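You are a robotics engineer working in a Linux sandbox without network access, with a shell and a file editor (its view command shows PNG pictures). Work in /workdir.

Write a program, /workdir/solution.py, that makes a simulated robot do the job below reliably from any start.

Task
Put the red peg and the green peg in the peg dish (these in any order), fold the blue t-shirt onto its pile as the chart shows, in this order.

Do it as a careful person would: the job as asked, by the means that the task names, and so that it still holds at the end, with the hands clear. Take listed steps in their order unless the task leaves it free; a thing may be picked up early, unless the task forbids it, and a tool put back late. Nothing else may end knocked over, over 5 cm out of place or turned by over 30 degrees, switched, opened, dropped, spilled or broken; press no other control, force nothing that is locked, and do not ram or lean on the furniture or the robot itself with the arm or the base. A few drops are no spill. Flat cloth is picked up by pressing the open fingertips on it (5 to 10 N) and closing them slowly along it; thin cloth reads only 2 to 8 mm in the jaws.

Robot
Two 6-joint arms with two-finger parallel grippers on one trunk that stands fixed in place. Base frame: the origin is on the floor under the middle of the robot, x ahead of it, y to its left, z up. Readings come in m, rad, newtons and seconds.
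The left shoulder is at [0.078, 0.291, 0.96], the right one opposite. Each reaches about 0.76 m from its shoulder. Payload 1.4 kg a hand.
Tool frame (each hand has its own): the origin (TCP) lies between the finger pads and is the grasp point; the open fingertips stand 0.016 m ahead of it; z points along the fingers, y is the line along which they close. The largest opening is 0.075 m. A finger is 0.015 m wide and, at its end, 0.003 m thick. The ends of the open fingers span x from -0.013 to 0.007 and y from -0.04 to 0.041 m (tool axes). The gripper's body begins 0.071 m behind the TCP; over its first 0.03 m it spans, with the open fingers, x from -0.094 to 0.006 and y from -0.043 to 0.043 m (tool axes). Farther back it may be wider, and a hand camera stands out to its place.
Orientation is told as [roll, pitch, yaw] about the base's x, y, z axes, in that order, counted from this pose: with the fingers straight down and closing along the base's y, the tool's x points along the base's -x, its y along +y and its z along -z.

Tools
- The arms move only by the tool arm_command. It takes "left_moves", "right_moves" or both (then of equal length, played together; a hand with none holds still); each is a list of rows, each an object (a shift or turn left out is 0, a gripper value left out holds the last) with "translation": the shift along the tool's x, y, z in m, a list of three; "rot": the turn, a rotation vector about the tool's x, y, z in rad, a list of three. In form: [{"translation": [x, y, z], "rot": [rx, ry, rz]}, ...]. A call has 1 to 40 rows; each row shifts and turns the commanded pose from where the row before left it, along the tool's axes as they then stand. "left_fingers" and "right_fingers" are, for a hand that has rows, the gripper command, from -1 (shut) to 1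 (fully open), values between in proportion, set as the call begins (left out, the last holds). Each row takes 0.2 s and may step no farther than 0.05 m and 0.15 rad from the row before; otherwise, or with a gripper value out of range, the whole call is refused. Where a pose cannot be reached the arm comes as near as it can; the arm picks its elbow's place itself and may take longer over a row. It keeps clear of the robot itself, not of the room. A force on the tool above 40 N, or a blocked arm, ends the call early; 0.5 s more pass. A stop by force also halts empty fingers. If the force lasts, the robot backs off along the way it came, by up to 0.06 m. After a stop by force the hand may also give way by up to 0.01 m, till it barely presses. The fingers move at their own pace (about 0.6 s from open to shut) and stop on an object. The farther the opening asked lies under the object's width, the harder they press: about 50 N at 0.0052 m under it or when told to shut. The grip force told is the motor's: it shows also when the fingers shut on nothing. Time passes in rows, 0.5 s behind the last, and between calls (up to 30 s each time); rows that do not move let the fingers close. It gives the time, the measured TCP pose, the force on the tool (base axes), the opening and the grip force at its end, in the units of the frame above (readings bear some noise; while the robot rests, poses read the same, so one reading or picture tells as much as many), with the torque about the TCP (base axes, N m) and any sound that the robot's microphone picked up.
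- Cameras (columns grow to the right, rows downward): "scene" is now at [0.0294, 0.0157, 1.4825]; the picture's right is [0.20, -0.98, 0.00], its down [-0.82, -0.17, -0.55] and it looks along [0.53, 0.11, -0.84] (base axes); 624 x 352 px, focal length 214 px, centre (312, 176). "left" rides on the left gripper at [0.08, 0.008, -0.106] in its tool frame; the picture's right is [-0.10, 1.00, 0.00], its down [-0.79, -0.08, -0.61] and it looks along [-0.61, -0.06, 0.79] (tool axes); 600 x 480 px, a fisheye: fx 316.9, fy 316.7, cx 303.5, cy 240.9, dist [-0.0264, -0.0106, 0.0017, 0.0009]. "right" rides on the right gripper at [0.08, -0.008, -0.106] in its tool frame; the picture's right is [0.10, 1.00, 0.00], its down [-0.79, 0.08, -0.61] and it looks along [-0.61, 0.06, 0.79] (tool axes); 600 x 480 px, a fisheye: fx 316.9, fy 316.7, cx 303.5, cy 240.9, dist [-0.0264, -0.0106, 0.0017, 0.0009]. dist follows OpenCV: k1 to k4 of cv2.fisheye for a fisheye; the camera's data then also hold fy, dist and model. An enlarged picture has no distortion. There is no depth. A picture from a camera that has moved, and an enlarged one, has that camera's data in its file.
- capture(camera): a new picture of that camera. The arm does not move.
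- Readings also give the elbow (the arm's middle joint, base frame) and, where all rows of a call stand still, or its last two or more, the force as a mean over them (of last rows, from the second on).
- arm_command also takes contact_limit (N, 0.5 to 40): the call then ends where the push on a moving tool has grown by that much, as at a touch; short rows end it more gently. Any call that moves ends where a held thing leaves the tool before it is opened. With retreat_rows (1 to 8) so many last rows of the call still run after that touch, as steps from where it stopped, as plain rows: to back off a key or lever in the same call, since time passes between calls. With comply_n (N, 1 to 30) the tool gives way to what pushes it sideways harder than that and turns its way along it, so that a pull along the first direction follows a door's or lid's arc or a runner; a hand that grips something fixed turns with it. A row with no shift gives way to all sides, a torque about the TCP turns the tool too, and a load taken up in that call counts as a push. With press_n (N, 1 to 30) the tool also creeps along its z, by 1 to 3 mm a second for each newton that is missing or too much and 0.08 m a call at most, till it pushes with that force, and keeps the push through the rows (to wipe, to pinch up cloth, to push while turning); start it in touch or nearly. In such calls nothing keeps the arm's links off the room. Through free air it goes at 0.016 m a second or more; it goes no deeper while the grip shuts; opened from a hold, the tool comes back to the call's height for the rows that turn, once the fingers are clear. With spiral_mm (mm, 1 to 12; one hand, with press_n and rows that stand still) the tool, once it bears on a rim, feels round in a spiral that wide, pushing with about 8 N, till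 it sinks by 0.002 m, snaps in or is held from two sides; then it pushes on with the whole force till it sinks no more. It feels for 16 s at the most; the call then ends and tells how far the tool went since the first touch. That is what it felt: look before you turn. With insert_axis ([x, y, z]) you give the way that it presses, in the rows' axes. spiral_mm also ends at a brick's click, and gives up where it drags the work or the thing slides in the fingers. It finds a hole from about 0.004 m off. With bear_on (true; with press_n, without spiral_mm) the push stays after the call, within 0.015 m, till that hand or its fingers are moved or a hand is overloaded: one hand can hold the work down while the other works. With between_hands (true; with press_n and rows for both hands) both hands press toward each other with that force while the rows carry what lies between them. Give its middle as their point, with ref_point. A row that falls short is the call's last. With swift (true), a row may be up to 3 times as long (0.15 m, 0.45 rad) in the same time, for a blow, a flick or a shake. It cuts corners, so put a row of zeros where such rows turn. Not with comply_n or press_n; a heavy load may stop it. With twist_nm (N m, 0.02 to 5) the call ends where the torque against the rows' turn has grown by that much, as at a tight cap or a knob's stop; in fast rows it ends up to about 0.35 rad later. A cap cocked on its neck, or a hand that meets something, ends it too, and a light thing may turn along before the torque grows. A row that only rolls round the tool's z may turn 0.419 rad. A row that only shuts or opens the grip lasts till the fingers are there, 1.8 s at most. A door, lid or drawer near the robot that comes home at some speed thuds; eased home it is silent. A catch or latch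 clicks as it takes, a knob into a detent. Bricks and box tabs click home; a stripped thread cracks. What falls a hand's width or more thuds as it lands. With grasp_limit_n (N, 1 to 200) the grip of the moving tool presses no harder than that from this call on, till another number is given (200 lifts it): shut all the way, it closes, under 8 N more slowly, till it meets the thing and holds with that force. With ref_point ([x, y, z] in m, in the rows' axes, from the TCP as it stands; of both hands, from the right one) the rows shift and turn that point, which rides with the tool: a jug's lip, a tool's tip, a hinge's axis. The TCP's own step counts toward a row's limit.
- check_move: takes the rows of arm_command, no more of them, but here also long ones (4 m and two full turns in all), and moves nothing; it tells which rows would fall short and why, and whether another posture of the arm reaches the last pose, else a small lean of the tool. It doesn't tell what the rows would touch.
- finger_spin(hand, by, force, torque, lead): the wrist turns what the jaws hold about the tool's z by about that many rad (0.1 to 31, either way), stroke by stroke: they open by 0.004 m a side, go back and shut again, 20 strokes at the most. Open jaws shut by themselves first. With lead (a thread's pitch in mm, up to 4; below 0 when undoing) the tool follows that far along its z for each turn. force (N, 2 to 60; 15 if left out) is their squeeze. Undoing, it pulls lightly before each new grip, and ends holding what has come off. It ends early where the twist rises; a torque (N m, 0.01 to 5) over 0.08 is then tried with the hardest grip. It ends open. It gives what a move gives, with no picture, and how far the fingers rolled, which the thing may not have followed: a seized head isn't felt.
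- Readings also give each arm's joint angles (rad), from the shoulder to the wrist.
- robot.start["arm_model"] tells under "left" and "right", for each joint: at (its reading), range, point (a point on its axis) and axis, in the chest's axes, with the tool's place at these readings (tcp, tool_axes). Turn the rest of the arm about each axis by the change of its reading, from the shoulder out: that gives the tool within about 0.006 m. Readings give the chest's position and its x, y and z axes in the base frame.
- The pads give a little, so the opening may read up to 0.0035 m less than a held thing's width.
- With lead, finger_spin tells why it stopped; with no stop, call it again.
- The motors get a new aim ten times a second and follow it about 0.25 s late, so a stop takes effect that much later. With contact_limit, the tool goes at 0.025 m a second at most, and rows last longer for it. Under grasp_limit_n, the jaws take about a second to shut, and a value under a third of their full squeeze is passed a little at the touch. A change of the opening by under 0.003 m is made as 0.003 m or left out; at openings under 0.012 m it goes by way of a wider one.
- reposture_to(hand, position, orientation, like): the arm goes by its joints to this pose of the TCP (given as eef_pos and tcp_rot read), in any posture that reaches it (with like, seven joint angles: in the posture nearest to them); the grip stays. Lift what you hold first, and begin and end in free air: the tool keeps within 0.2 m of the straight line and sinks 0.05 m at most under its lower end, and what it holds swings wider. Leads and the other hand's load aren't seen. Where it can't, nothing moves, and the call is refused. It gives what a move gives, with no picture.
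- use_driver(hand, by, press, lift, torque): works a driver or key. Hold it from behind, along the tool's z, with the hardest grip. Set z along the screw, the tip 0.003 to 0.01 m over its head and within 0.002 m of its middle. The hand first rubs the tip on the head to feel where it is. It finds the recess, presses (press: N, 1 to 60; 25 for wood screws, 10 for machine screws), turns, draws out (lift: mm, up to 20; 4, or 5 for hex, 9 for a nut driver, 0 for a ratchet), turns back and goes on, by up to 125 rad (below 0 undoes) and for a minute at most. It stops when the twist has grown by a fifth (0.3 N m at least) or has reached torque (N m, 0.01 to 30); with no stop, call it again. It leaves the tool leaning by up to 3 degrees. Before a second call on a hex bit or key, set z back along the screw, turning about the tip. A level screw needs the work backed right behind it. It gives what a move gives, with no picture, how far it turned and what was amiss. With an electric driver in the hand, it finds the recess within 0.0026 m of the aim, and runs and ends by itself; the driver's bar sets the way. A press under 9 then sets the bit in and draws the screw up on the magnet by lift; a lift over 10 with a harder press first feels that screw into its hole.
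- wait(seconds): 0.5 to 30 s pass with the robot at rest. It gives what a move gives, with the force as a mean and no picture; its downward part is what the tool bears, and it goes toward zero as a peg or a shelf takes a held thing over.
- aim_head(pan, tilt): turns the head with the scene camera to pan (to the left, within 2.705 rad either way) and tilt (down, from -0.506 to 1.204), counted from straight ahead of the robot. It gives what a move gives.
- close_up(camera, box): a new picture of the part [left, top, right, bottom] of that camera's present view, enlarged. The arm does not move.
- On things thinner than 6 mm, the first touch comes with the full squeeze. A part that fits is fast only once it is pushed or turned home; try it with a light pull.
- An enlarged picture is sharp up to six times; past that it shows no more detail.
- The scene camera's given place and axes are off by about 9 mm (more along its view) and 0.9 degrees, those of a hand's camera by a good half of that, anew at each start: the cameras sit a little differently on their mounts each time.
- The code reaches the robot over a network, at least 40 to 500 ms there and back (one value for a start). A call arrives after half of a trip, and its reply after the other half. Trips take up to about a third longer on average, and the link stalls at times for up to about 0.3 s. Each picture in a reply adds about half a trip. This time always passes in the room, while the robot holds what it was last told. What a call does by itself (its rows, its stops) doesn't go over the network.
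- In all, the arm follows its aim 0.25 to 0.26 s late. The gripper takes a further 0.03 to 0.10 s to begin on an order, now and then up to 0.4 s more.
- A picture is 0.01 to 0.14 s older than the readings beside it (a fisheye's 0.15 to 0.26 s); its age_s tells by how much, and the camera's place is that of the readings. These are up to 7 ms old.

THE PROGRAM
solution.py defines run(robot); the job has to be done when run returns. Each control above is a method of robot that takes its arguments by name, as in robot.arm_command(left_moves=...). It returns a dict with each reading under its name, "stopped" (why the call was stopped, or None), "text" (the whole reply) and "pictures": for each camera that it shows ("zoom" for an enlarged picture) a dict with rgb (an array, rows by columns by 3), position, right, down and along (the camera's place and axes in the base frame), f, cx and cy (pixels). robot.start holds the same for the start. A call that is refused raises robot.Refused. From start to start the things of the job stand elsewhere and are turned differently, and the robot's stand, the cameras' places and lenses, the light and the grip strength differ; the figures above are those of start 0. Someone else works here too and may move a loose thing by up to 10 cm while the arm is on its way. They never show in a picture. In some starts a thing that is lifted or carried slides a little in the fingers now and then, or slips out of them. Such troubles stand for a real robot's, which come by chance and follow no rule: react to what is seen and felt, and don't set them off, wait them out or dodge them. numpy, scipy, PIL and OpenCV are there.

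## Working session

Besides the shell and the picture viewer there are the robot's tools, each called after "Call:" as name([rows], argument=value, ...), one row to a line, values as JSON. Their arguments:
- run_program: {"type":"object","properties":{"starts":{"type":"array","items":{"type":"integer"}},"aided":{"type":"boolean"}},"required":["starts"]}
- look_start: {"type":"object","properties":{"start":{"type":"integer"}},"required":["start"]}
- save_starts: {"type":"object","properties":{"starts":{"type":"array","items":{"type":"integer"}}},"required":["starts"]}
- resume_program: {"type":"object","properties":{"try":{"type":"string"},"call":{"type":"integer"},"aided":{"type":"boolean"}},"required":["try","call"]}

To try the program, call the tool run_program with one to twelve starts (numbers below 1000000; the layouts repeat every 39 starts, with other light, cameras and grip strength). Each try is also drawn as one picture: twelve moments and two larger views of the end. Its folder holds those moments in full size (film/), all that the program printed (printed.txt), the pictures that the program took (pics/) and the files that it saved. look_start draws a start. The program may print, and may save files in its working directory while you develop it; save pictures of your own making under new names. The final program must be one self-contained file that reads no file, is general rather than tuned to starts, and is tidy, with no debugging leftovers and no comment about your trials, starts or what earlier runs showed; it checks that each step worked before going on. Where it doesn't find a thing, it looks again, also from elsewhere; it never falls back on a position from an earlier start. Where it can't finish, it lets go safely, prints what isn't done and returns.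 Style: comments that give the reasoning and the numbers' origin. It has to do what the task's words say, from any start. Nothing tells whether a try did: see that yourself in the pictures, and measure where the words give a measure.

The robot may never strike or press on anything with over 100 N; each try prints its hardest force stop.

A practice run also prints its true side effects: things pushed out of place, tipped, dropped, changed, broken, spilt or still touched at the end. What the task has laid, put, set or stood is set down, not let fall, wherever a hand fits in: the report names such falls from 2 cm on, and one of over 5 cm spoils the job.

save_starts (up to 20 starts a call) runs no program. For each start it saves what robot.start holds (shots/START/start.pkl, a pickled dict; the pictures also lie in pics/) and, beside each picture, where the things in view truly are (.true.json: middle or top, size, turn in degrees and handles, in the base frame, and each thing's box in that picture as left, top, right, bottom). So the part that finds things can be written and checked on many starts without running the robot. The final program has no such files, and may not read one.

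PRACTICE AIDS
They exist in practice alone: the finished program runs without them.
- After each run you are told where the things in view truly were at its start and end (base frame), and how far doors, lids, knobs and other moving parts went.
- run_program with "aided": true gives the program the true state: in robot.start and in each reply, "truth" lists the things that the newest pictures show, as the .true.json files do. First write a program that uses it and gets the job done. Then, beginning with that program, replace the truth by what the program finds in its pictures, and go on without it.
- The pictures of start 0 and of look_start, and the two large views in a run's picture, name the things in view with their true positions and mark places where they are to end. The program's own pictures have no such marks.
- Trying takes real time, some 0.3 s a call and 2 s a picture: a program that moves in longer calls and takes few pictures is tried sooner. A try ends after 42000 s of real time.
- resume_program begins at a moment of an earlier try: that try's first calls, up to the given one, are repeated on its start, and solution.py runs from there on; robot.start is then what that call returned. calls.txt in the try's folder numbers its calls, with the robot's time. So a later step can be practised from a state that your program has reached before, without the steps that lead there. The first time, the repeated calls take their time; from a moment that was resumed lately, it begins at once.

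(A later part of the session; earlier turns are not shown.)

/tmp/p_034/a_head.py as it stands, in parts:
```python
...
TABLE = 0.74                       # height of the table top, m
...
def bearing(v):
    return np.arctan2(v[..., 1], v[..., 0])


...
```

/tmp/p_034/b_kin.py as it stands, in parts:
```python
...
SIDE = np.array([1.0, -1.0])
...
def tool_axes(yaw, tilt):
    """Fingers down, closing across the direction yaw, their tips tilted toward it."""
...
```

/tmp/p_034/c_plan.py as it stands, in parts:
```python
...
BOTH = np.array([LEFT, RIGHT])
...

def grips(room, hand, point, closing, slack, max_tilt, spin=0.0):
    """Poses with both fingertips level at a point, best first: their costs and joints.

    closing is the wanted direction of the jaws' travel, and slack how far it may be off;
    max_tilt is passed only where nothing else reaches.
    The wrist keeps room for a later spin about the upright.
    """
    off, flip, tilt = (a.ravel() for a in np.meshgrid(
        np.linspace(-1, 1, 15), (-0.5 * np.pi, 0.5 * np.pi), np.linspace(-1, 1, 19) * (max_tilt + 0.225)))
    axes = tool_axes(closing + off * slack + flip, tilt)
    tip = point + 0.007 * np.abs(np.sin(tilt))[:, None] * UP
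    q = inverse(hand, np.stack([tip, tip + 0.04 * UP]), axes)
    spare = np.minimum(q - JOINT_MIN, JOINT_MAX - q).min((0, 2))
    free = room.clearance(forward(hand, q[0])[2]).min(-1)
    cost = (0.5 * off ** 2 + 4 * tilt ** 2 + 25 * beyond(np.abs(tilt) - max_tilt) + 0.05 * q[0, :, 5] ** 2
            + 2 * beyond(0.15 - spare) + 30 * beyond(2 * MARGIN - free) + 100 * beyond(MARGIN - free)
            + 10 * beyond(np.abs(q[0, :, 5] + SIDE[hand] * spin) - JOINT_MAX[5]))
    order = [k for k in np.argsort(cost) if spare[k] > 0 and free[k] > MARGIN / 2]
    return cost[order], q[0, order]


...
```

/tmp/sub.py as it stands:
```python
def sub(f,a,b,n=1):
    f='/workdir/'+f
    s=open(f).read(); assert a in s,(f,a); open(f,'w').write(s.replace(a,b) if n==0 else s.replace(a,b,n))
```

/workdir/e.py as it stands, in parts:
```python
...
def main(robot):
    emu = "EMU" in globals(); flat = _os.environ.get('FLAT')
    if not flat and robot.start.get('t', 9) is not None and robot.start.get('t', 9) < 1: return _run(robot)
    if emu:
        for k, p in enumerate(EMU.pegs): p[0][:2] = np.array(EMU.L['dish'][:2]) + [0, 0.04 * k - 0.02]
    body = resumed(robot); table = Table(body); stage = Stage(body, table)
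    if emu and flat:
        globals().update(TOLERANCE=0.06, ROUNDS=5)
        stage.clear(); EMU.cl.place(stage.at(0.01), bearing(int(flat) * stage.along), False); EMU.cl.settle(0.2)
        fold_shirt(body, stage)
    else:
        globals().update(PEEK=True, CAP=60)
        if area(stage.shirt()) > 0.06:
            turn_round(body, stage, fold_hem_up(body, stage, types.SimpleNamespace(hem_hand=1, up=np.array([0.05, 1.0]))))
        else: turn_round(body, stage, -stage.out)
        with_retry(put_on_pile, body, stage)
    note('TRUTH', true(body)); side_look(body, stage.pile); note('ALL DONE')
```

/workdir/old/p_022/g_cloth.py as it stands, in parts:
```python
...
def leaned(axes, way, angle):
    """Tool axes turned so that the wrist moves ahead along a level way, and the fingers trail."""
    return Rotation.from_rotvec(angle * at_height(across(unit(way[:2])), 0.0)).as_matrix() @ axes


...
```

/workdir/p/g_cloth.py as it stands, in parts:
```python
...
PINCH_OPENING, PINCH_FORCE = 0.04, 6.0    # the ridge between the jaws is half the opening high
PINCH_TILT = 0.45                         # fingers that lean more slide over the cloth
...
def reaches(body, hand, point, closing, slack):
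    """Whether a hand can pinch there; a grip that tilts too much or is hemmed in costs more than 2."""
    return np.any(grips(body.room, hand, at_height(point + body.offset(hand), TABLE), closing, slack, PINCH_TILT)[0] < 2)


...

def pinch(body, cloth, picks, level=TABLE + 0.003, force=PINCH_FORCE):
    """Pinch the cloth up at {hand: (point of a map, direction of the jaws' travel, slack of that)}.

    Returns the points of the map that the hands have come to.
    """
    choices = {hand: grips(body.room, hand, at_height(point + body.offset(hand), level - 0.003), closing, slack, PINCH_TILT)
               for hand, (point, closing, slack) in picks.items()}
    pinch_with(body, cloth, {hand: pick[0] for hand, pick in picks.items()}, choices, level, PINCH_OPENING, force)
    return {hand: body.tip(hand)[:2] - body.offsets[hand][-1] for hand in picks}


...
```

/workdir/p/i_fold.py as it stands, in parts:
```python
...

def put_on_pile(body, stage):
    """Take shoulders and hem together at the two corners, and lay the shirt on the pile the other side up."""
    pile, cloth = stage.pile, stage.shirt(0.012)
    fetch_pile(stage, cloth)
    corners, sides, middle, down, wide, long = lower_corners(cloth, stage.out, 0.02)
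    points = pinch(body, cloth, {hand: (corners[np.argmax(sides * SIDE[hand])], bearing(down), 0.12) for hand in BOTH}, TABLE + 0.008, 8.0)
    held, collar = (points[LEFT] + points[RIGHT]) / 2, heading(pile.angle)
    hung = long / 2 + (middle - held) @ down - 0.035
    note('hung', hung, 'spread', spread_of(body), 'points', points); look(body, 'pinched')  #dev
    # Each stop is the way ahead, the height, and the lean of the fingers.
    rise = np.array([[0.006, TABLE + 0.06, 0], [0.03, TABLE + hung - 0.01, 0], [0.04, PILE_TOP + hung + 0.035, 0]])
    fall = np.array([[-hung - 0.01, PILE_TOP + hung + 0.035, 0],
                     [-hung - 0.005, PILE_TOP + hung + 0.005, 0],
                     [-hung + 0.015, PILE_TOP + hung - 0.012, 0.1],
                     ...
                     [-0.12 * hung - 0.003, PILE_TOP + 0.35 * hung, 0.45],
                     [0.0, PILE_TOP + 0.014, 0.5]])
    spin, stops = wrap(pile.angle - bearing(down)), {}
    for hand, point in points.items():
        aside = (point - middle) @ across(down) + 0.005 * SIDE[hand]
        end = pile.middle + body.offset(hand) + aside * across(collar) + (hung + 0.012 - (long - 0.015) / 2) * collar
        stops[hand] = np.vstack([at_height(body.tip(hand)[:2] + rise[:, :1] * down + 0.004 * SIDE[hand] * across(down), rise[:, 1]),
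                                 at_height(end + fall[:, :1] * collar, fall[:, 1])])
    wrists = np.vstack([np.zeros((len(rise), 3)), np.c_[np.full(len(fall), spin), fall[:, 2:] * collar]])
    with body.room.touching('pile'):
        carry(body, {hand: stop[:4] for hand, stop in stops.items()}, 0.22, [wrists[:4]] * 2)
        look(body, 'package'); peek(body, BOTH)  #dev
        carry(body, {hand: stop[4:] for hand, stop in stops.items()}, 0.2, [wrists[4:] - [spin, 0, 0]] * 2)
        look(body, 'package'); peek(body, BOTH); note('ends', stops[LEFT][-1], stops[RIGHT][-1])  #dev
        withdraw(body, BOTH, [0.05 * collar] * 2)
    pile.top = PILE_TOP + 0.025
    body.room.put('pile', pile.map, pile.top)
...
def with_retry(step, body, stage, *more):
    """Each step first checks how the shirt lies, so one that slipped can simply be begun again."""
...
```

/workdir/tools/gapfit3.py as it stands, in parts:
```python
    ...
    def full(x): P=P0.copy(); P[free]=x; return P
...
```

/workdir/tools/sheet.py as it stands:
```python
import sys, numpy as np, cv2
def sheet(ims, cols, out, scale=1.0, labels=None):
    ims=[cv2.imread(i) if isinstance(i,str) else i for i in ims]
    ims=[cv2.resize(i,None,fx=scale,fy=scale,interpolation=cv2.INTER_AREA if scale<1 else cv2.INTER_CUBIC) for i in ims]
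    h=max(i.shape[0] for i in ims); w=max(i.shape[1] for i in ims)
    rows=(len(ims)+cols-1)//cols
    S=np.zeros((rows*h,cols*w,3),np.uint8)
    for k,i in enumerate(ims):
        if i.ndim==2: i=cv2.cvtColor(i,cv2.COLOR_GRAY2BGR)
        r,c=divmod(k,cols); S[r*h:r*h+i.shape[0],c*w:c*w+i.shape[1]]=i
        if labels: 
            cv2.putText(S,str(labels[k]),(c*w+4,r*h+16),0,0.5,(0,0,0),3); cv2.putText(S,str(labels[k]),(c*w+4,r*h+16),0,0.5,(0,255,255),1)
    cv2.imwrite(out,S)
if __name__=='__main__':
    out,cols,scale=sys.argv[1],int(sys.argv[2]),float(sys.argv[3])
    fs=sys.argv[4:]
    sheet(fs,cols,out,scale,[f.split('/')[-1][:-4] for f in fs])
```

```bash
cd /workdir; PYTHONPATH=/tmp python - <<'E'
from sub import sub
sub('p/g_cloth.py',"level=TABLE + 0.003, force=PINCH_FORCE):","level=TABLE + 0.003, force=PINCH_FORCE, spin=0.0):",1)
sub('p/g_cloth.py',"closing, slack, PINCH_TILT)\n               for hand","closing, slack, PINCH_TILT, spin)\n               for hand",1)
sub('p/i_fold.py',"for hand in BOTH}, TABLE + 0.008, 8.0)","for hand in BOTH}, TABLE + 0.008, 8.0, 0.8)",1)
E
python tools/dry.py rp "(0.07,)" 25 7| cut -c1-330; python /tmp/fl3.py 25 | tail -22; ./build.sh
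```

```text
25 x 0.38 y -0.01 a -0.0 hem 0 skew 0.07: . . . . gap  min 267 [] | [[0.45, 0.11], 0.2] | . . . . . . gap 25 min 25 [(1, np.float64(0.3)), (-179, np.float64(0.38))] | [[0.4, -0.16, 7.0, 0.01]]
25 x 0.38 y -0.01 a -0.0 hem 1 skew -0.07: . . . . gap  min 328 [] | [[0.45, 0.11], 0.03] | . . . . . . gap 25 min 25 [(1, np.float64(0.3)), (-179, np.float64(0.38))] | [[0.4, -0.16, 7.0, 0.01]]
7 x 0.44 y 0.00 a -0.0 hem 0 skew 0.07: . . . . gap  min 301 [] | [[0.45, 0.11], 0.41] | . . . . . . gap 25 min 25 [(1, np.float64(0.3)), (-179, np.float64(0.38))] | [[0.44, -0.12, 5.46, 0.02]]
7 x 0.44 y 0.00 a -0.0 hem 1 skew -0.07: . . . . gap  min 383 [] | [[0.45, 0.11], 0.05] | . . . . . . gap 25 min 25 [(1, np.float64(0.3)), (-179, np.float64(0.38))] | [[0.44, -0.12, 5.46, 0.02]]
hand 0
[[ 1.02  0.57  1.08  1.17  1.44 -0.42 -0.01 -0.04  0.01  1.05  0.29 -0.09  0.96]
 [ 1.01  0.62  1.07  1.18  1.43 -0.42  0.01 -0.01  0.    0.75  0.29 -0.09  0.95]
 [ 0.98  0.67  1.02  1.2   1.38 -0.44  0.01 -0.01  0.    0.75  0.3  -0.09  0.94]
 [ 0.94  0.75  0.91  1.27  1.33 -0.47  0.02  0.    0.    0.68  0.31 -0.09  0.93]
 [ 0.84  0.9   0.72  1.35  1.23 -0.55  0.   -0.02  0.    0.93  0.35 -0.08  0.91]
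 [ 0.75  1.03  0.57  1.39  1.11 -0.61 -0.02 -0.1   0.01  1.06  0.38 -0.08  0.9 ]
 [ 0.68  1.12  0.54  1.33  1.03 -0.65 -0.05 -0.17  0.02  1.29  0.41 -0.08  0.87]
 [ 0.63  1.19  0.54  1.24  0.97 -0.66 -0.11 -0.24  0.03  1.94  0.44 -0.07  0.84]
 [ 0.6   1.23  0.54  1.18  0.94 -0.66 -0.12 -0.27  0.04  2.13  0.45 -0.07  0.82]
 [ 0.58  1.28  0.54  1.13  0.92 -0.67 -0.14 -0.3   0.04  2.46  0.46 -0.07  0.8 ]]
hand 1
[[ 0.03 -0.03  1.85  1.38  1.14 -1.65 -0.01 -0.06  0.02  0.82  0.31 -0.26  0.96]
 [ 0.02 -0.01  1.89  1.33  1.12 -1.67 -0.01 -0.08  0.02  1.02  0.32 -0.26  0.95]
 [ 0.02  0.06  1.85  1.33  1.12 -1.67 -0.   -0.08  0.01  0.94  0.33 -0.25  0.94]
 [ 0.03  0.17  1.77  1.37  1.12 -1.66 -0.02 -0.09  0.02  1.1   0.34 -0.25  0.93]
 [ 0.05  0.39  1.58  1.41  1.14 -1.65 -0.   -0.08  0.01  0.92  0.37 -0.25  0.91]
 [ 0.07  0.59  1.36  1.47  1.16 -1.61  0.04 -0.05  0.    0.67  0.4  -0.24  0.9 ]
 [ 0.09  0.75  1.22  1.47  1.19 -1.58  0.09 -0.01 -0.01  0.88  0.43 -0.24  0.87]
 [ 0.1   0.9   1.06  1.47  1.21 -1.56  0.16  0.   -0.02  1.57  0.46 -0.24  0.84]
 [ 0.1   0.99  0.98  1.47  1.21 -1.55  0.17  0.   -0.02  1.6   0.47 -0.24  0.82]
 [ 0.1   1.08  0.89  1.47  1.2  -1.55  0.19 -0.   -0.03  1.93  0.48 -0.23  0.8 ]]
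```

Call:
resume_program(try="032_start64", call=176, aided=true)

```text
start 64: the program ran to its end; ended at 400 s after 74 calls; force stops 0; side effects: gw tee pile was pushed out of place; picture: runs/035_start64/film.png
truly, at the start (base frame, m): peg middle [0.303, 0.389, 0.748], turned -30.0 degrees; peg dish top [0.43, 0.43, 0.744], turned -90.0 degrees; peg middle [0.252, -0.04, 0.748], turned 113.0 degrees; blue t-shirt middle [0.444, 0.131, 0.766], its own corners (two of the hem, then the upper outer ends) [[0.461, 0.121, 0.741], [0.437, 0.184, 0.741], [0.422, 0.223, 0.745], [0.497, 0.047, 0.741]], the middle of its top edge [0.464, 0.244, 0.741], 24% lying open; peg dish middle [0.43, 0.43, 0.755], turned -90.0 degrees; folded blue t-shirt middle [0.479, -0.333, 0.771], turned -83.0 degrees
truly, at the end (base frame, m): peg middle [0.428, 0.412, 0.752], turned 0.0 degrees; peg dish top [0.43, 0.431, 0.744], turned -90.0 degrees; peg middle [0.421, 0.452, 0.752], turned -179.0 degrees; blue t-shirt middle [0.384, -0.204, 0.805], its own corners (two of the hem, then the upper outer ends) [[0.474, -0.118, 0.811], [0.35, -0.191, 0.786], [0.374, -0.2, 0.811], [0.409, -0.252, 0.787]], the middle of its top edge [0.467, -0.206, 0.809], 20% lying open; peg dish middle [0.43, 0.431, 0.755], turned -90.0 degrees
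```

```bash
cd /workdir; sed -n '/package/,$p' runs/035_start64/log.txt | grep -v "capture\|fault 0.00\|TRUE seen" | cut -c1-330; P=runs/035_start64/pics; python tools/sheet.py view/a.png 4 0.54 $(ls $P/*.png | tail -n 20)
```

```text
   # package [0.45  0.018] -177.1352 size 0.1981 0.2231 goal [0.45 0.11]
   # drag hand 0 cost 0.0194
   # transit fault 0.0
 10 t=297.5 cpu 0.9 real 9 arm_command left_moves=9 left_fingers=1.0 swift=True
      l p=[0.438 0.005 0.831] F=[-3.8, 1.5, 0.3] w=0.0743
   # lag mm [-11. -13.  10.] mrad [-25.  60. -80.  41.  25.  -7.]
 11 t=299.8 cpu 0.0 real 39 arm_command left_moves=7
      l p=[0.442 0.008 0.766] F=[0.9, -1.2, 8.0] w=0.0743
   # lag mm [  1. -23.  37.] mrad [-25.  75.   5. -22.  32. -17.]
 12 t=301.9 cpu 0.0 real 61 arm_command left_moves=5
      l p=[0.435 0.087 0.767] F=[5.3, -4.3, 4.4] w=0.0742
   # lag mm [ -2. -28.  20.] mrad [-36.  38.  17. -17.  51. -34.]
   # drag short [ 0.007  0.013 -0.001]
 13 t=303.2 cpu 0.0 real 37 arm_command left_moves=2
      l p=[0.432 0.08  0.833] F=[-1.5, 2.0, -1.5] w=0.0743
   # lag mm [-6. -6. -1.] mrad [-10.  -6.   1.  -8.  16.  -7.]
   # transit fault 0.0
 14 t=305.7 cpu 0.1 real 8 arm_command left_moves=7 swift=True
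      l p=[0.157 0.467 1.045] F=[1.4, 1.2, 2.0] w=0.0743
   # lag mm [-3. -3.  6.] mrad [  8.  14.  12. -21.   3.  11.]
 15 t=None cpu 0.0 real 2 close_up camera=scene box=[187, 128, 447, 270]
   # package [0.44  0.097] -178.8541 size 0.2001 0.2226 goal [0.45 0.11]
 16 t=None cpu 0.3 real 3 close_up camera=scene box=[187, 128, 447, 270]
 17 t=None cpu 0.3 real 3 close_up camera=scene box=[318, 142, 476, 289]
   # pile [ 0.4   -0.291] 0.7811 misfit 0.0056
   # drag goal [ 0.4   -0.161] 6.5107 cost 0.0627 -> 0.007
   # drag hand 1 cost 0.0
   # transit fault 0.0
 18 t=311.5 cpu 1.4 real 9 arm_command right_moves=5 right_fingers=1.0 swift=True
      r p=[ 0.397 -0.285  0.859] F=[-3.8, -0.2, -0.3] w=0.0751
   # lag mm [-7.  5.  3.] mrad [ -2.  24. -24.  -3.  28.   0.]
 19 t=313.6 cpu 0.0 real 8 arm_command right_moves=6
      r p=[ 0.397 -0.286  0.791] F=[0.7, 0.7, 11.0] w=0.0749
   # lag mm [ 7.  6. 23.] mrad [-11.  67.   2. -26.  13.  -3.]
 20 t=316.1 cpu 0.0 real 13 arm_command right_moves=8
      r p=[ 0.39  -0.16   0.792] F=[-0.9, -7.2, 13.0] w=0.0743
   # lag mm [  1. -13.  30.] mrad [ 19.  82.  -9. -68. -25.  26.]
   # drag short [ 0.007  0.005 -0.001]
 21 t=317.8 cpu 0.0 real 8 arm_command right_moves=3
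      r p=[ 0.389 -0.16   0.856] F=[2.8, 0.9, -1.1] w=0.0751
   # lag mm [-5. -2. -2.] mrad [ -3.   5. -20.   6.  -3.   4.]
   # transit fault 0.0
 22 t=320.0 cpu 0.1 real 6 arm_command right_moves=6 swift=True
      r p=[ 0.158 -0.475  1.039] F=[2.0, -0.8, 1.4] w=0.0751
   # lag mm [-2. -6. -0.] mrad [ 24. -17.  11.   4.   8.  25.]
 23 t=None cpu 0.0 real 3 close_up camera=scene box=[281, 143, 440, 291]
   # pile [ 0.395 -0.179] 5.7945 misfit 0.0073
   # drag goal [ 0.395 -0.179] 11.5241 cost 0.012 -> 0.0069
   # box [0.44  0.097] 1.1459 size 0.2001 0.2225 fill 0.9885 widths [0.184 0.205 0.205 0.201 0.189]
   # pair gap 0.0263 cost 1.3007
 24 t=324.9 cpu 1.3 real 15 arm_command left_moves=10 left_fingers=0.07 right_moves=10 right_fingers=0.07 swift=True
      l p=[0.351 0.166 0.839] F=[1.4, -1.4, 0.5] w=0.0403
      r p=[0.345 0.022 0.835] F=[-3.4, -4.0, 0.1] w=0.04
   # lag mm [ -5. -12.  13.] [-10.   8.   8.] mrad [-26.  38.   7. -26.  20. -29.] [-19.  24.  -7.  -4.  17. -21.]
   # shift [-0.002 -0.024] misfit 0.0595
   # hover 0 [0.359 0.172] closing 1.1459 tilt 0.3
   # mount 1 [1.836 2.478 4.589]
   # shift [-0.006  0.   ] misfit 0.0213
   # hover 1 [0.355 0.02 ] closing -178.8541 tilt 0.375
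 27 t=329.4 cpu 0.3 real 55 arm_command left_moves=8 right_moves=8
      l p=[0.35  0.149 0.764] F=[-0.9, 0.9, 7.2] w=0.0403
      r p=[0.341 0.016 0.766] F=[-0.3, 1.8, 7.5] w=0.04
   # lag mm [ 16. -22.  21.] [16. 35. 33.] mrad [-27.  64.   8.  25.  26. -21.] [-22.  66.  24.  45.  27. -11.]
 30 t=332.1 cpu 0.0 real 61 arm_command left_moves=3 left_fingers=-1.0 right_moves=3 right_fingers=-1.0
      l p=[0.351 0.148 0.764] F=[2.4, -1.1, 6.5] w=0.0052
      r p=[0.342 0.015 0.765] F=[0.6, 2.0, 7.1] w=0.0013
   # lag mm [ 16. -23.  21.] [16. 34. 32.] mrad [-28.  65.   5.  34.  26. -23.] [-19.  64.  24.  45.  27.  -8.]
   # reads 0.0052 0.0013
   # hung 0.1665 spread 0.1215 points {np.int64(0): array([0.352, 0.167]), np.int64(1): array([0.347, 0.021])}
 33 t=None cpu 0.0 real 20 close_up camera=scene box=[177, 142, 397, 266]
   # TRUE pinched {'own_corners': [[0.348, 0.161, 0.752], [0.344, 0.026, 0.757], [0.392, 0.13, 0.745], [0.43, 0.04, 0.756]], 'neck': [0.326, 0.087, 0.751], 'lies_open': 0.26, 'top_z': 0.782, 'size': None, 'centre': [0.427, 0.083, 0.752], 'yaw': None} tips [0.35  0.143 0.749] [0.341 0.021 0.751]
 34 t=338.0 cpu 0.1 real 71 arm_command left_moves=14 right_moves=14
      l p=[ 0.275 -0.121  1.006] F=[-4.9, 6.0, -3.4] w=0.0043
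      r p=[ 0.295 -0.27   0.998] F=[2.9, 0.6, 1.7] w=0.0007
   # lag mm [-10.   1.  10.] [-1.  6. -1.] mrad [ -9.  22.   5. -22.  20.  -8.] [ -6.   8. -14.  10.  27.  -1.]
   # SLIP the cloth is not in the fingers
 35 t=339.5 cpu 0.0 real 22 arm_command right_moves=3 right_fingers=-0.2
      r p=[ 0.294 -0.271  0.998] F=[0.3, 0.1, -0.3] w=0.0297
   # lag mm [-3.  5. -1.] mrad [ -1.   7. -13.   1.  29.   3.]
 36 t=340.9 cpu 0.0 real 21 arm_command right_moves=2
      r p=[ 0.292 -0.283  1.048] F=[-1.6, 0.9, -3.3] w=0.0297
   # lag mm [-4.  4. -4.] mrad [  1.   3. -16.  -6.  24.  14.]
 38 t=344.3 cpu 0.1 real 43 arm_command right_moves=9 swift=True
      r p=[ 0.159 -0.469  1.041] F=[0.8, 0.7, -0.4] w=0.0297
   # lag mm [-1.  2.  1.] mrad [ 14.  -9.  10. -17.  21.  27.]
 39 t=346.5 cpu 0.2 real 33 arm_command left_moves=5 swift=True
      l p=[ 0.38  -0.199  1.258] F=[-2.3, 3.7, -5.0] w=0.0043
   # lag mm [-15.  -1.   7.] mrad [-23. -22.  89. -79. -10. -11.]
 40 t=350.0 cpu 0.2 real 59 arm_command left_moves=12 swift=True
      l p=[0.395 0.223 0.816] F=[-0.6, -0.5, 0.8] w=0.0043
   # lag mm [  1. -13.  11.] mrad [-29.  32.   4.  -8.  14. -31.]
 41 t=351.5 cpu 0.0 real 20 arm_command left_moves=3 left_fingers=-0.2
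      l p=[0.393 0.224 0.815] F=[0.4, 0.4, 0.6] w=0.0302
   # lag mm [ -1. -12.  10.] mrad [-28.  30.  -0. -10.  14. -23.]
 42 t=352.8 cpu 0.0 real 16 arm_command left_moves=2
      l p=[0.389 0.227 0.872] F=[-0.4, -0.4, -1.8] w=0.0302
   # lag mm [-8. -9. -2.] mrad [-25.   9. -22.   8.   9. -22.]
   # transit fault 0.0
 44 t=356.3 cpu 0.1 real 14 arm_command left_moves=9 swift=True
      l p=[0.16  0.466 1.038] F=[1.2, 0.8, 0.7] w=0.0302
   # lag mm [-0. -2. -3.] mrad [ -1. -11.  -6.  -5.   7.  15.]
 45 t=None cpu 0.0 real 2 close_up camera=scene box=[187, 128, 447, 270]
 46 t=None cpu 0.3 real 3 close_up camera=scene box=[285, 142, 444, 291]
   # pile [ 0.395 -0.179] 5.7945 misfit 0.0071
   # drag goal [ 0.395 -0.179] 11.5241 cost 0.012 -> 0.0069
   # box [0.42  0.194] -20.0535 size 0.1833 0.1709 fill 0.9198 widths [0.154 0.195 0.188 0.169 0.15 ]
   # pair gap 0.0241 cost 2.015
 47 t=362.6 cpu 1.7 real 9 arm_command left_moves=11 left_fingers=0.07 right_moves=11 right_fingers=0.07 swift=True
      l p=[0.377 0.252 0.836] F=[1.7, 0.7, 1.6] w=0.0403
      r p=[0.32  0.137 0.843] F=[-4.1, -3.8, -1.4] w=0.0398
   # lag mm [-5. -8.  9.] [-13.   8.  13.] mrad [-13.  35. -12. -14.  23. -18.] [-22.  26.   4. -20.  14. -24.]
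   # mount 0 [0.223 1.047 3.041]
   # shift [-0.013 -0.048] misfit 0.085
   # hover 0 [0.384 0.266] closing -16.1247 tilt 0.375
   # mount 1 [2.017 2.234 1.235]
   # shift [-0.005  0.006] misfit 0.052
   # hover 1 [0.337 0.132] closing 159.9465 tilt 0.45
 50 t=367.6 cpu 0.5 real 58 arm_command left_moves=10 right_moves=10
      l p=[0.371 0.227 0.764] F=[-0.9, 1.4, 10.3] w=0.0403
      r p=[0.319 0.132 0.768] F=[1.3, 2.6, 9.2] w=0.0398
   # lag mm [  8. -10.  21.] [18. 50. 51.] mrad [-17.  70.  -6.  -9.  23. -11.] [-20.  80.  25.  95.  12. -11.]
 53 t=370.4 cpu 0.0 real 43 arm_command left_moves=3 left_fingers=-1.0 right_moves=3 right_fingers=-1.0
      l p=[0.376 0.226 0.763] F=[1.2, 1.1, 6.8] w=0.0058
      r p=[0.321 0.13  0.767] F=[-1.0, -1.8, 8.3] w=0.0058
   # lag mm [ 13. -12.  19.] [20. 48. 50.] mrad [-16.  63.  -1.   9.  28. -16.] [-19.  79.  25.  93.  -4.  -9.]
   # reads 0.0058 0.0058
   # hung 0.1104 spread 0.0959 points {np.int64(0): array([0.387, 0.267]), np.int64(1): array([0.329, 0.132])}
 56 t=None cpu 0.0 real 48 close_up camera=scene box=[148, 141, 368, 265]
   # TRUE pinched {'own_corners': [[0.378, 0.241, 0.749], [0.449, 0.089, 0.757], [0.4, 0.173, 0.773], [0.361, 0.125, 0.772]], 'neck': [0.343, 0.166, 0.773], 'lies_open': 0.17, 'top_z': 0.808, 'size': None, 'centre': [0.396, 0.168, 0.76], 'yaw': None} tips [0.374 0.219 0.749] [0.324 0.138 0.753]
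 57 t=376.6 cpu 0.1 real 229 arm_command left_moves=16 right_moves=16
      l p=[ 0.3   -0.148  0.951] F=[1.4, -1.6, 0.8] w=0.005
      r p=[ 0.315 -0.28   0.942] F=[-1.8, 0.2, -1.2] w=0.0049
   # lag mm [-12.  -6.  11.] [-5.  9. -1.] mrad [-19.  20.   4.  -6.  17.  -4.] [ -9.   7. -13.  -5.  35.  -9.]
 58 t=None cpu 0.0 real 21 close_up camera=scene box=[276, 138, 496, 262]
   # TRUE package {'own_corners': [[0.293, -0.136, 0.928], [0.336, -0.191, 0.801], [0.315, -0.208, 0.863], [0.349, -0.268, 0.894]], 'neck': [0.306, -0.23, 0.95], 'lies_open': 0.1, 'top_z': 0.969, 'size': None, 'centre': [0.313, -0.209, 0.867], 'yaw': None} tips [ 0.301 -0.157  0.938] [ 0.315 -0.274  0.927]
 61 t=381.3 cpu 0.4 real 142 arm_command left_moves=7 right_moves=7
      l p=[ 0.426 -0.138  0.823] F=[-3.5, 0.9, 1.7] w=0.0049
      r p=[ 0.446 -0.266  0.811] F=[-6.8, 1.1, -0.4] w=0.0049
   # lag mm [ -7. -14.  22.] [-4.  9.  5.] mrad [-26.  56. -35.  26.  -0. -11.] [ -6.  44. -63.  31.  37.  10.]
 62 t=None cpu 0.0 real 16 close_up camera=scene box=[262, 114, 482, 238]
   # TRUE package {'own_corners': [[0.412, -0.126, 0.806], [0.351, -0.191, 0.786], [0.375, -0.2, 0.811], [0.41, -0.252, 0.785]], 'neck': [0.442, -0.217, 0.825], 'lies_open': 0.17, 'top_z': 0.843, 'size': None, 'centre': [0.383, -0.204, 0.806], 'yaw': None} tips [ 0.423 -0.148  0.812] [ 0.44  -0.259  0.798]
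   # ends [ 0.431 -0.136  0.796] [ 0.444 -0.269  0.796]
 65 t=385.1 cpu 0.0 real 67 arm_command left_moves=3 left_fingers=-0.2 right_moves=3 right_fingers=-0.2
      l p=[ 0.426 -0.138  0.82 ] F=[-4.6, 3.9, 1.3] w=0.0299
      r p=[ 0.447 -0.268  0.811] F=[-3.5, -0.6, 1.1] w=0.0299
   # lag mm [ -6. -14.  18.] [-3.  7.  5.] mrad [-24.  52. -41.  37.   5. -17.] [ -5.  37. -49.  25.  27.   9.]
 66 t=387.1 cpu 0.1 real 26 arm_command left_moves=5 right_moves=5
      l p=[ 0.464 -0.139  0.875] F=[5.0, -3.0, -0.6] w=0.0299
      r p=[ 0.487 -0.26   0.858] F=[7.1, -0.6, 0.2] w=0.0299
   # lag mm [ -8. -10.   0.] [-5.  3. -5.] mrad [-20.  15. -33.  34.  -1. -16.] [ -3.   7. -38.  17.   9.  10.]
   # transit fault 0.0
 69 t=391.7 cpu 0.1 real 6 arm_command left_moves=11 right_moves=11 swift=True
      l p=[0.159 0.467 1.041] F=[1.8, 1.7, 2.2] w=0.0299
      r p=[ 0.16  -0.469  1.039] F=[2.7, -1.9, 3.6] w=0.0299
   # lag mm [-1. -2.  1.] [-0.  1. -1.] mrad [ 10.   3.   3. -11.  18.  21.] [ 10. -20.  10. -14.  17.  19.]
 70 t=None cpu 0.0 real 2 close_up camera=scene box=[306, 156, 423, 264]
   # TRUE ON PILE {'own_corners': [[0.474, -0.118, 0.811], [0.35, -0.191, 0.786], [0.374, -0.2, 0.811], [0.409, -0.252, 0.787]], 'neck': [0.467, -0.206, 0.809], 'lies_open': 0.2, 'top_z': 0.849, 'size': None, 'centre': [0.384, -0.204, 0.805], 'yaw': None} tips [0.161 0.47  1.025] [ 0.162 -0.472  1.023]
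   # pile was [ 0.395 -0.179] 5.7945
   # TRUE [('peg di', [0.43, 0.431, 0.755], -90.0)]
   # TRUTH {'name': 'blue t-shirt', 'centre': [0.384, -0.204, 0.805], 'corners': [[0.478, -0.113, 0.801], [0.304, -0.135, 0.807], [0.316, -0.288, 0.796], [0.452, -0.295, 0.777]], 'top_z': 0.849, 'own_corners': [[0.474, -0.118, 0.811], [0.35, -0.191, 0.786], [0.374, -0.2, 0.811], [0.409, -0.252, 0.787]], 'lies_open': 0.2, 'neck':
 71 t=395.4 cpu 0.1 real 5 arm_command left_moves=9 left_fingers=1.0 right_moves=9 right_fingers=1.0 swift=True
      l p=[ 0.281 -0.005  0.895] F=[1.3, -0.4, 0.7] w=0.0749
      r p=[ 0.282 -0.357  0.882] F=[-0.1, 0.3, 0.7] w=0.0751
   # lag mm [-5. -7. 14.] [-4.  2.  2.] mrad [-21.  38.  16. -33.  -6. -17.] [  6.   1.   7. -45.  -3.  28.]
 74 t=399.5 cpu 0.1 real 5 arm_command left_moves=9 right_moves=9 swift=True
      l p=[0.154 0.47  1.042] F=[-0.2, -2.5, -4.2] w=0.0749
      r p=[ 0.159 -0.47   1.037] F=[-0.5, -0.1, -2.7] w=0.0751
   # lag mm [-7. -1.  1.] [-1.  1. -5.] mrad [ 28.   2.   1. -17.   4.  26.] [ 14. -12. -14.   3.  22.  31.]
   # ALL DONE
```

View /workdir/view/a.png

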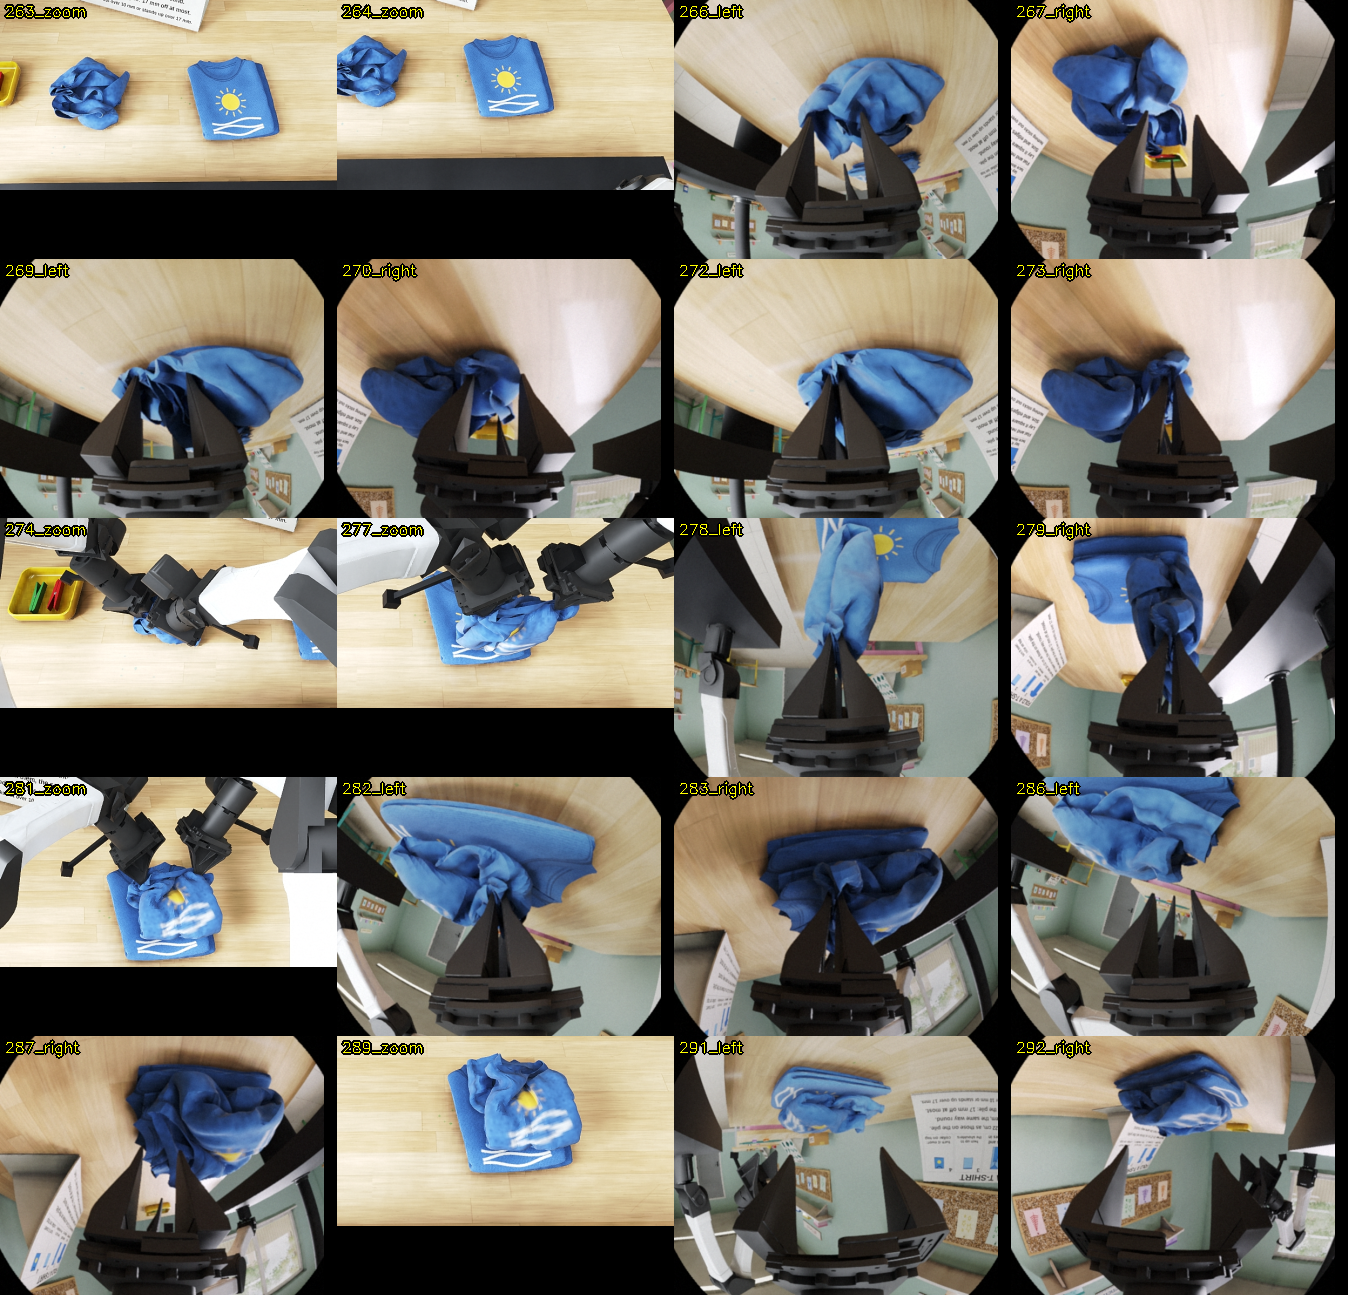

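```bash
cd /workdir; P=runs/035_start64/pics; ls $P/*.png | xargs -n1 basename | tr '\n' ' '; python tools/sheet.py view/a.png 3 0.72 $(ls $P/*.png | tail -n 32 | head -n 9)
```

```text
215_left.png 216_right.png 218_scene.png 219_zoom.png 220_zoom.png 221_zoom.png 222_zoom.png 223_zoom.png 230_zoom.png 231_zoom.png 232_zoom.png 239_zoom.png 241_left.png 242_right.png 244_left.png 245_right.png 247_left.png 248_right.png 249_zoom.png 254_right.png 260_left.png 263_zoom.png 264_zoom.png 266_left.png 267_right.png 269_left.png 270_right.png 272_left.png 273_right.png 274_zoom.png 277_zoom.png 278_left.png 279_right.png 281_zoom.png 282_left.png 283_right.png 286_left.png 287_right.png 289_zoom.png 291_left.png 292_right.png 
```

View /workdir/view/a.png

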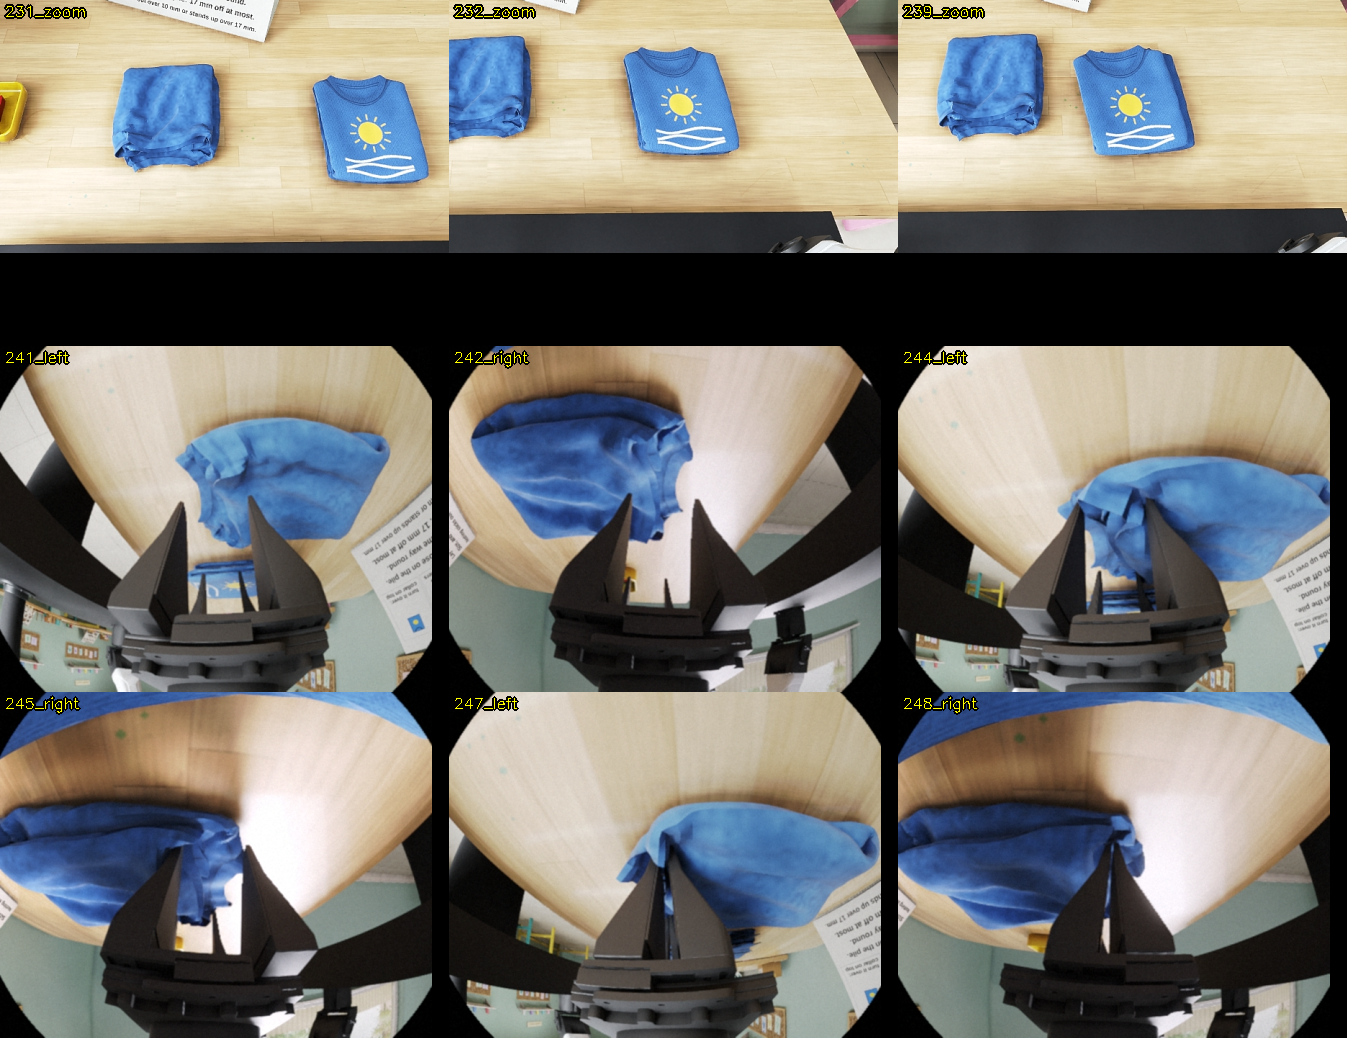

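```bash
cd /workdir; PYTHONPATH=/tmp python - <<'E'
from sub import sub
sub('p/c_plan.py',"def grips(room, hand, point, closing, slack, max_tilt, spin=0.0):","def grips(room, hand, point, closing, slack, max_tilt, spin=0.0, lean=(0.0, 0.0)):",1)
sub('p/c_plan.py',"axes = tool_axes(closing + off * slack + flip, tilt)","axes = leaned(tool_axes(closing + off * slack + flip, tilt), np.array(lean))",1)
sub('p/g_cloth.py',"force=PINCH_FORCE, spin=0.0):","force=PINCH_FORCE, **manner):",1)
sub('p/g_cloth.py',"PINCH_TILT, spin)","PINCH_TILT, **manner)",1)
sub('p/i_fold.py',"TABLE + 0.008, 8.0, 0.8)","TABLE + 0.008, 8.0, spin=0.8, lean=-0.22 * down)",1)
sub('p/i_fold.py',"(corners[np.argmax(sides * SIDE[hand])], bearing(down), 0.12)","(corners[np.argmax(sides * SIDE[hand])] + 0.005 * down, bearing(down), 0.12)",1)
sub('p/i_fold.py',"    wrists = np.vstack([np.zeros((len(rise), 3)), np.c_[np.full(len(fall), spin), fall[:, 2:] * collar]])","    wrists = np.vstack([np.outer([0.5, 1, 1], [0, *0.22 * down]), np.c_[np.full(len(fall), spin), (0.22 + fall[:, 2:]) * collar]])",1)
sub('e.py',"        with_retry(put_on_pile, body, stage)","        put_on_pile(body, stage)",1)
E
python tools/dry.py rp "(0.07,)" 25 7| cut -c1-330; python /tmp/fl3.py 25 | tail -22; ./build.sh
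```

```text
25 x 0.38 y -0.01 a -0.0 hem 0 skew 0.07: . . . . gap  min 267 [] | [[0.45, 0.11], 0.2] | . . . . . . gap 25 min 25 [(0, np.float64(0.37)), (-180, np.float64(0.44))] | [[0.4, -0.16, 7.0, 0.01]]
25 x 0.38 y -0.01 a -0.0 hem 1 skew -0.07: . . . . gap  min 328 [] | [[0.45, 0.11], 0.03] | . . . . . . gap 25 min 25 [(0, np.float64(0.37)), (-180, np.float64(0.44))] | [[0.4, -0.16, 7.0, 0.01]]
7 x 0.44 y 0.00 a -0.0 hem 0 skew 0.07: . . . . gap  min 301 [] | [[0.45, 0.11], 0.41] | . . . . . . gap 25 min 25 [(0, np.float64(0.37)), (-180, np.float64(0.44))] | [[0.44, -0.12, 5.46, 0.02]]
7 x 0.44 y 0.00 a -0.0 hem 1 skew -0.07: . . . . gap  min 383 [] | [[0.45, 0.11], 0.05] | . . . . . . gap 25 min 25 [(0, np.float64(0.37)), (-180, np.float64(0.44))] | [[0.44, -0.12, 5.46, 0.02]]
hand 0
[[ 1.07  0.54  1.16  1.1   1.55 -0.44 -0.01 -0.02  0.03  0.7   0.29 -0.09  0.96]
 [ 1.02  0.6   1.12  1.14  1.45 -0.45 -0.01 -0.01  0.03  0.74  0.29 -0.09  0.94]
 [ 0.98  0.66  1.05  1.17  1.39 -0.47 -0.   -0.01  0.02  0.68  0.3  -0.09  0.94]
 [ 0.94  0.74  0.95  1.25  1.33 -0.5   0.01  0.01  0.02  0.51  0.31 -0.09  0.93]
 [ 0.85  0.9   0.75  1.34  1.23 -0.58 -0.   -0.01  0.02  0.82  0.35 -0.08  0.91]
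 [ 0.76  1.03  0.58  1.39  1.12 -0.64 -0.03 -0.08  0.02  1.05  0.38 -0.08  0.89]
 [ 0.69  1.12  0.54  1.34  1.03 -0.67 -0.05 -0.15  0.03  1.25  0.41 -0.08  0.86]
 [ 0.63  1.19  0.54  1.25  0.97 -0.68 -0.1  -0.23  0.03  1.87  0.43 -0.07  0.84]
 [ 0.61  1.24  0.54  1.2   0.94 -0.68 -0.12 -0.26  0.04  2.05  0.44 -0.07  0.82]
 [ 0.59  1.28  0.54  1.14  0.92 -0.69 -0.14 -0.28  0.04  2.38  0.45 -0.07  0.8 ]]
hand 1
[[ 0.03 -0.12  1.95  1.27  1.14 -1.61 -0.03 -0.05  0.05  0.92  0.31 -0.26  0.96]
 [ 0.03 -0.02  1.92  1.29  1.13 -1.62 -0.01 -0.06  0.04  0.83  0.32 -0.26  0.94]
 [ 0.03  0.07  1.86  1.31  1.13 -1.62 -0.01 -0.07  0.04  0.88  0.33 -0.25  0.94]
 [ 0.03  0.18  1.78  1.34  1.13 -1.61 -0.03 -0.07  0.05  1.08  0.34 -0.25  0.93]
 [ 0.05  0.39  1.59  1.4   1.14 -1.6  -0.01 -0.07  0.03  0.88  0.37 -0.25  0.91]
 [ 0.07  0.6   1.37  1.47  1.16 -1.59  0.02 -0.05  0.01  0.59  0.4  -0.24  0.89]
 [ 0.09  0.75  1.22  1.47  1.19 -1.56  0.07 -0.02 -0.    0.73  0.43 -0.24  0.86]
 [ 0.1   0.9   1.07  1.47  1.21 -1.54  0.14 -0.   -0.02  1.41  0.45 -0.24  0.84]
 [ 0.1   0.99  0.99  1.47  1.21 -1.53  0.16 -0.   -0.02  1.45  0.46 -0.24  0.82]
 [ 0.1   1.07  0.91  1.47  1.2  -1.54  0.18 -0.01 -0.03  1.76  0.47 -0.23  0.8 ]]
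```

Call:
resume_program(try="032_start64", call=176, aided=true)

```text
start 64: the program ran to its end; ended at 363 s after 51 calls; force stops 0; side effects: gw tee pile was pushed out of place; picture: runs/036_start64/film.png
truly, at the start (base frame, m): peg middle [0.303, 0.389, 0.748], turned -30.0 degrees; peg dish top [0.43, 0.43, 0.744], turned -90.0 degrees; peg middle [0.252, -0.04, 0.748], turned 113.0 degrees; blue t-shirt middle [0.444, 0.131, 0.766], its own corners (two of the hem, then the upper outer ends) [[0.461, 0.121, 0.741], [0.437, 0.184, 0.741], [0.422, 0.223, 0.745], [0.497, 0.047, 0.741]], the middle of its top edge [0.464, 0.244, 0.741], 24% lying open; peg dish middle [0.43, 0.43, 0.755], turned -90.0 degrees; folded blue t-shirt middle [0.479, -0.333, 0.771], turned -83.0 degrees
truly, at the end (base frame, m): peg middle [0.428, 0.412, 0.752], turned 0.0 degrees; peg dish top [0.43, 0.431, 0.744], turned -90.0 degrees; peg middle [0.421, 0.452, 0.752], turned -179.0 degrees; blue t-shirt middle [0.382, -0.204, 0.805], its own corners (two of the hem, then the upper outer ends) [[0.451, -0.095, 0.793], [0.496, -0.224, 0.789], [0.384, -0.239, 0.828], [0.385, -0.222, 0.812]], the middle of its top edge [0.422, -0.261, 0.826], 26% lying open; peg dish middle [0.43, 0.431, 0.755], turned -90.0 degrees
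```

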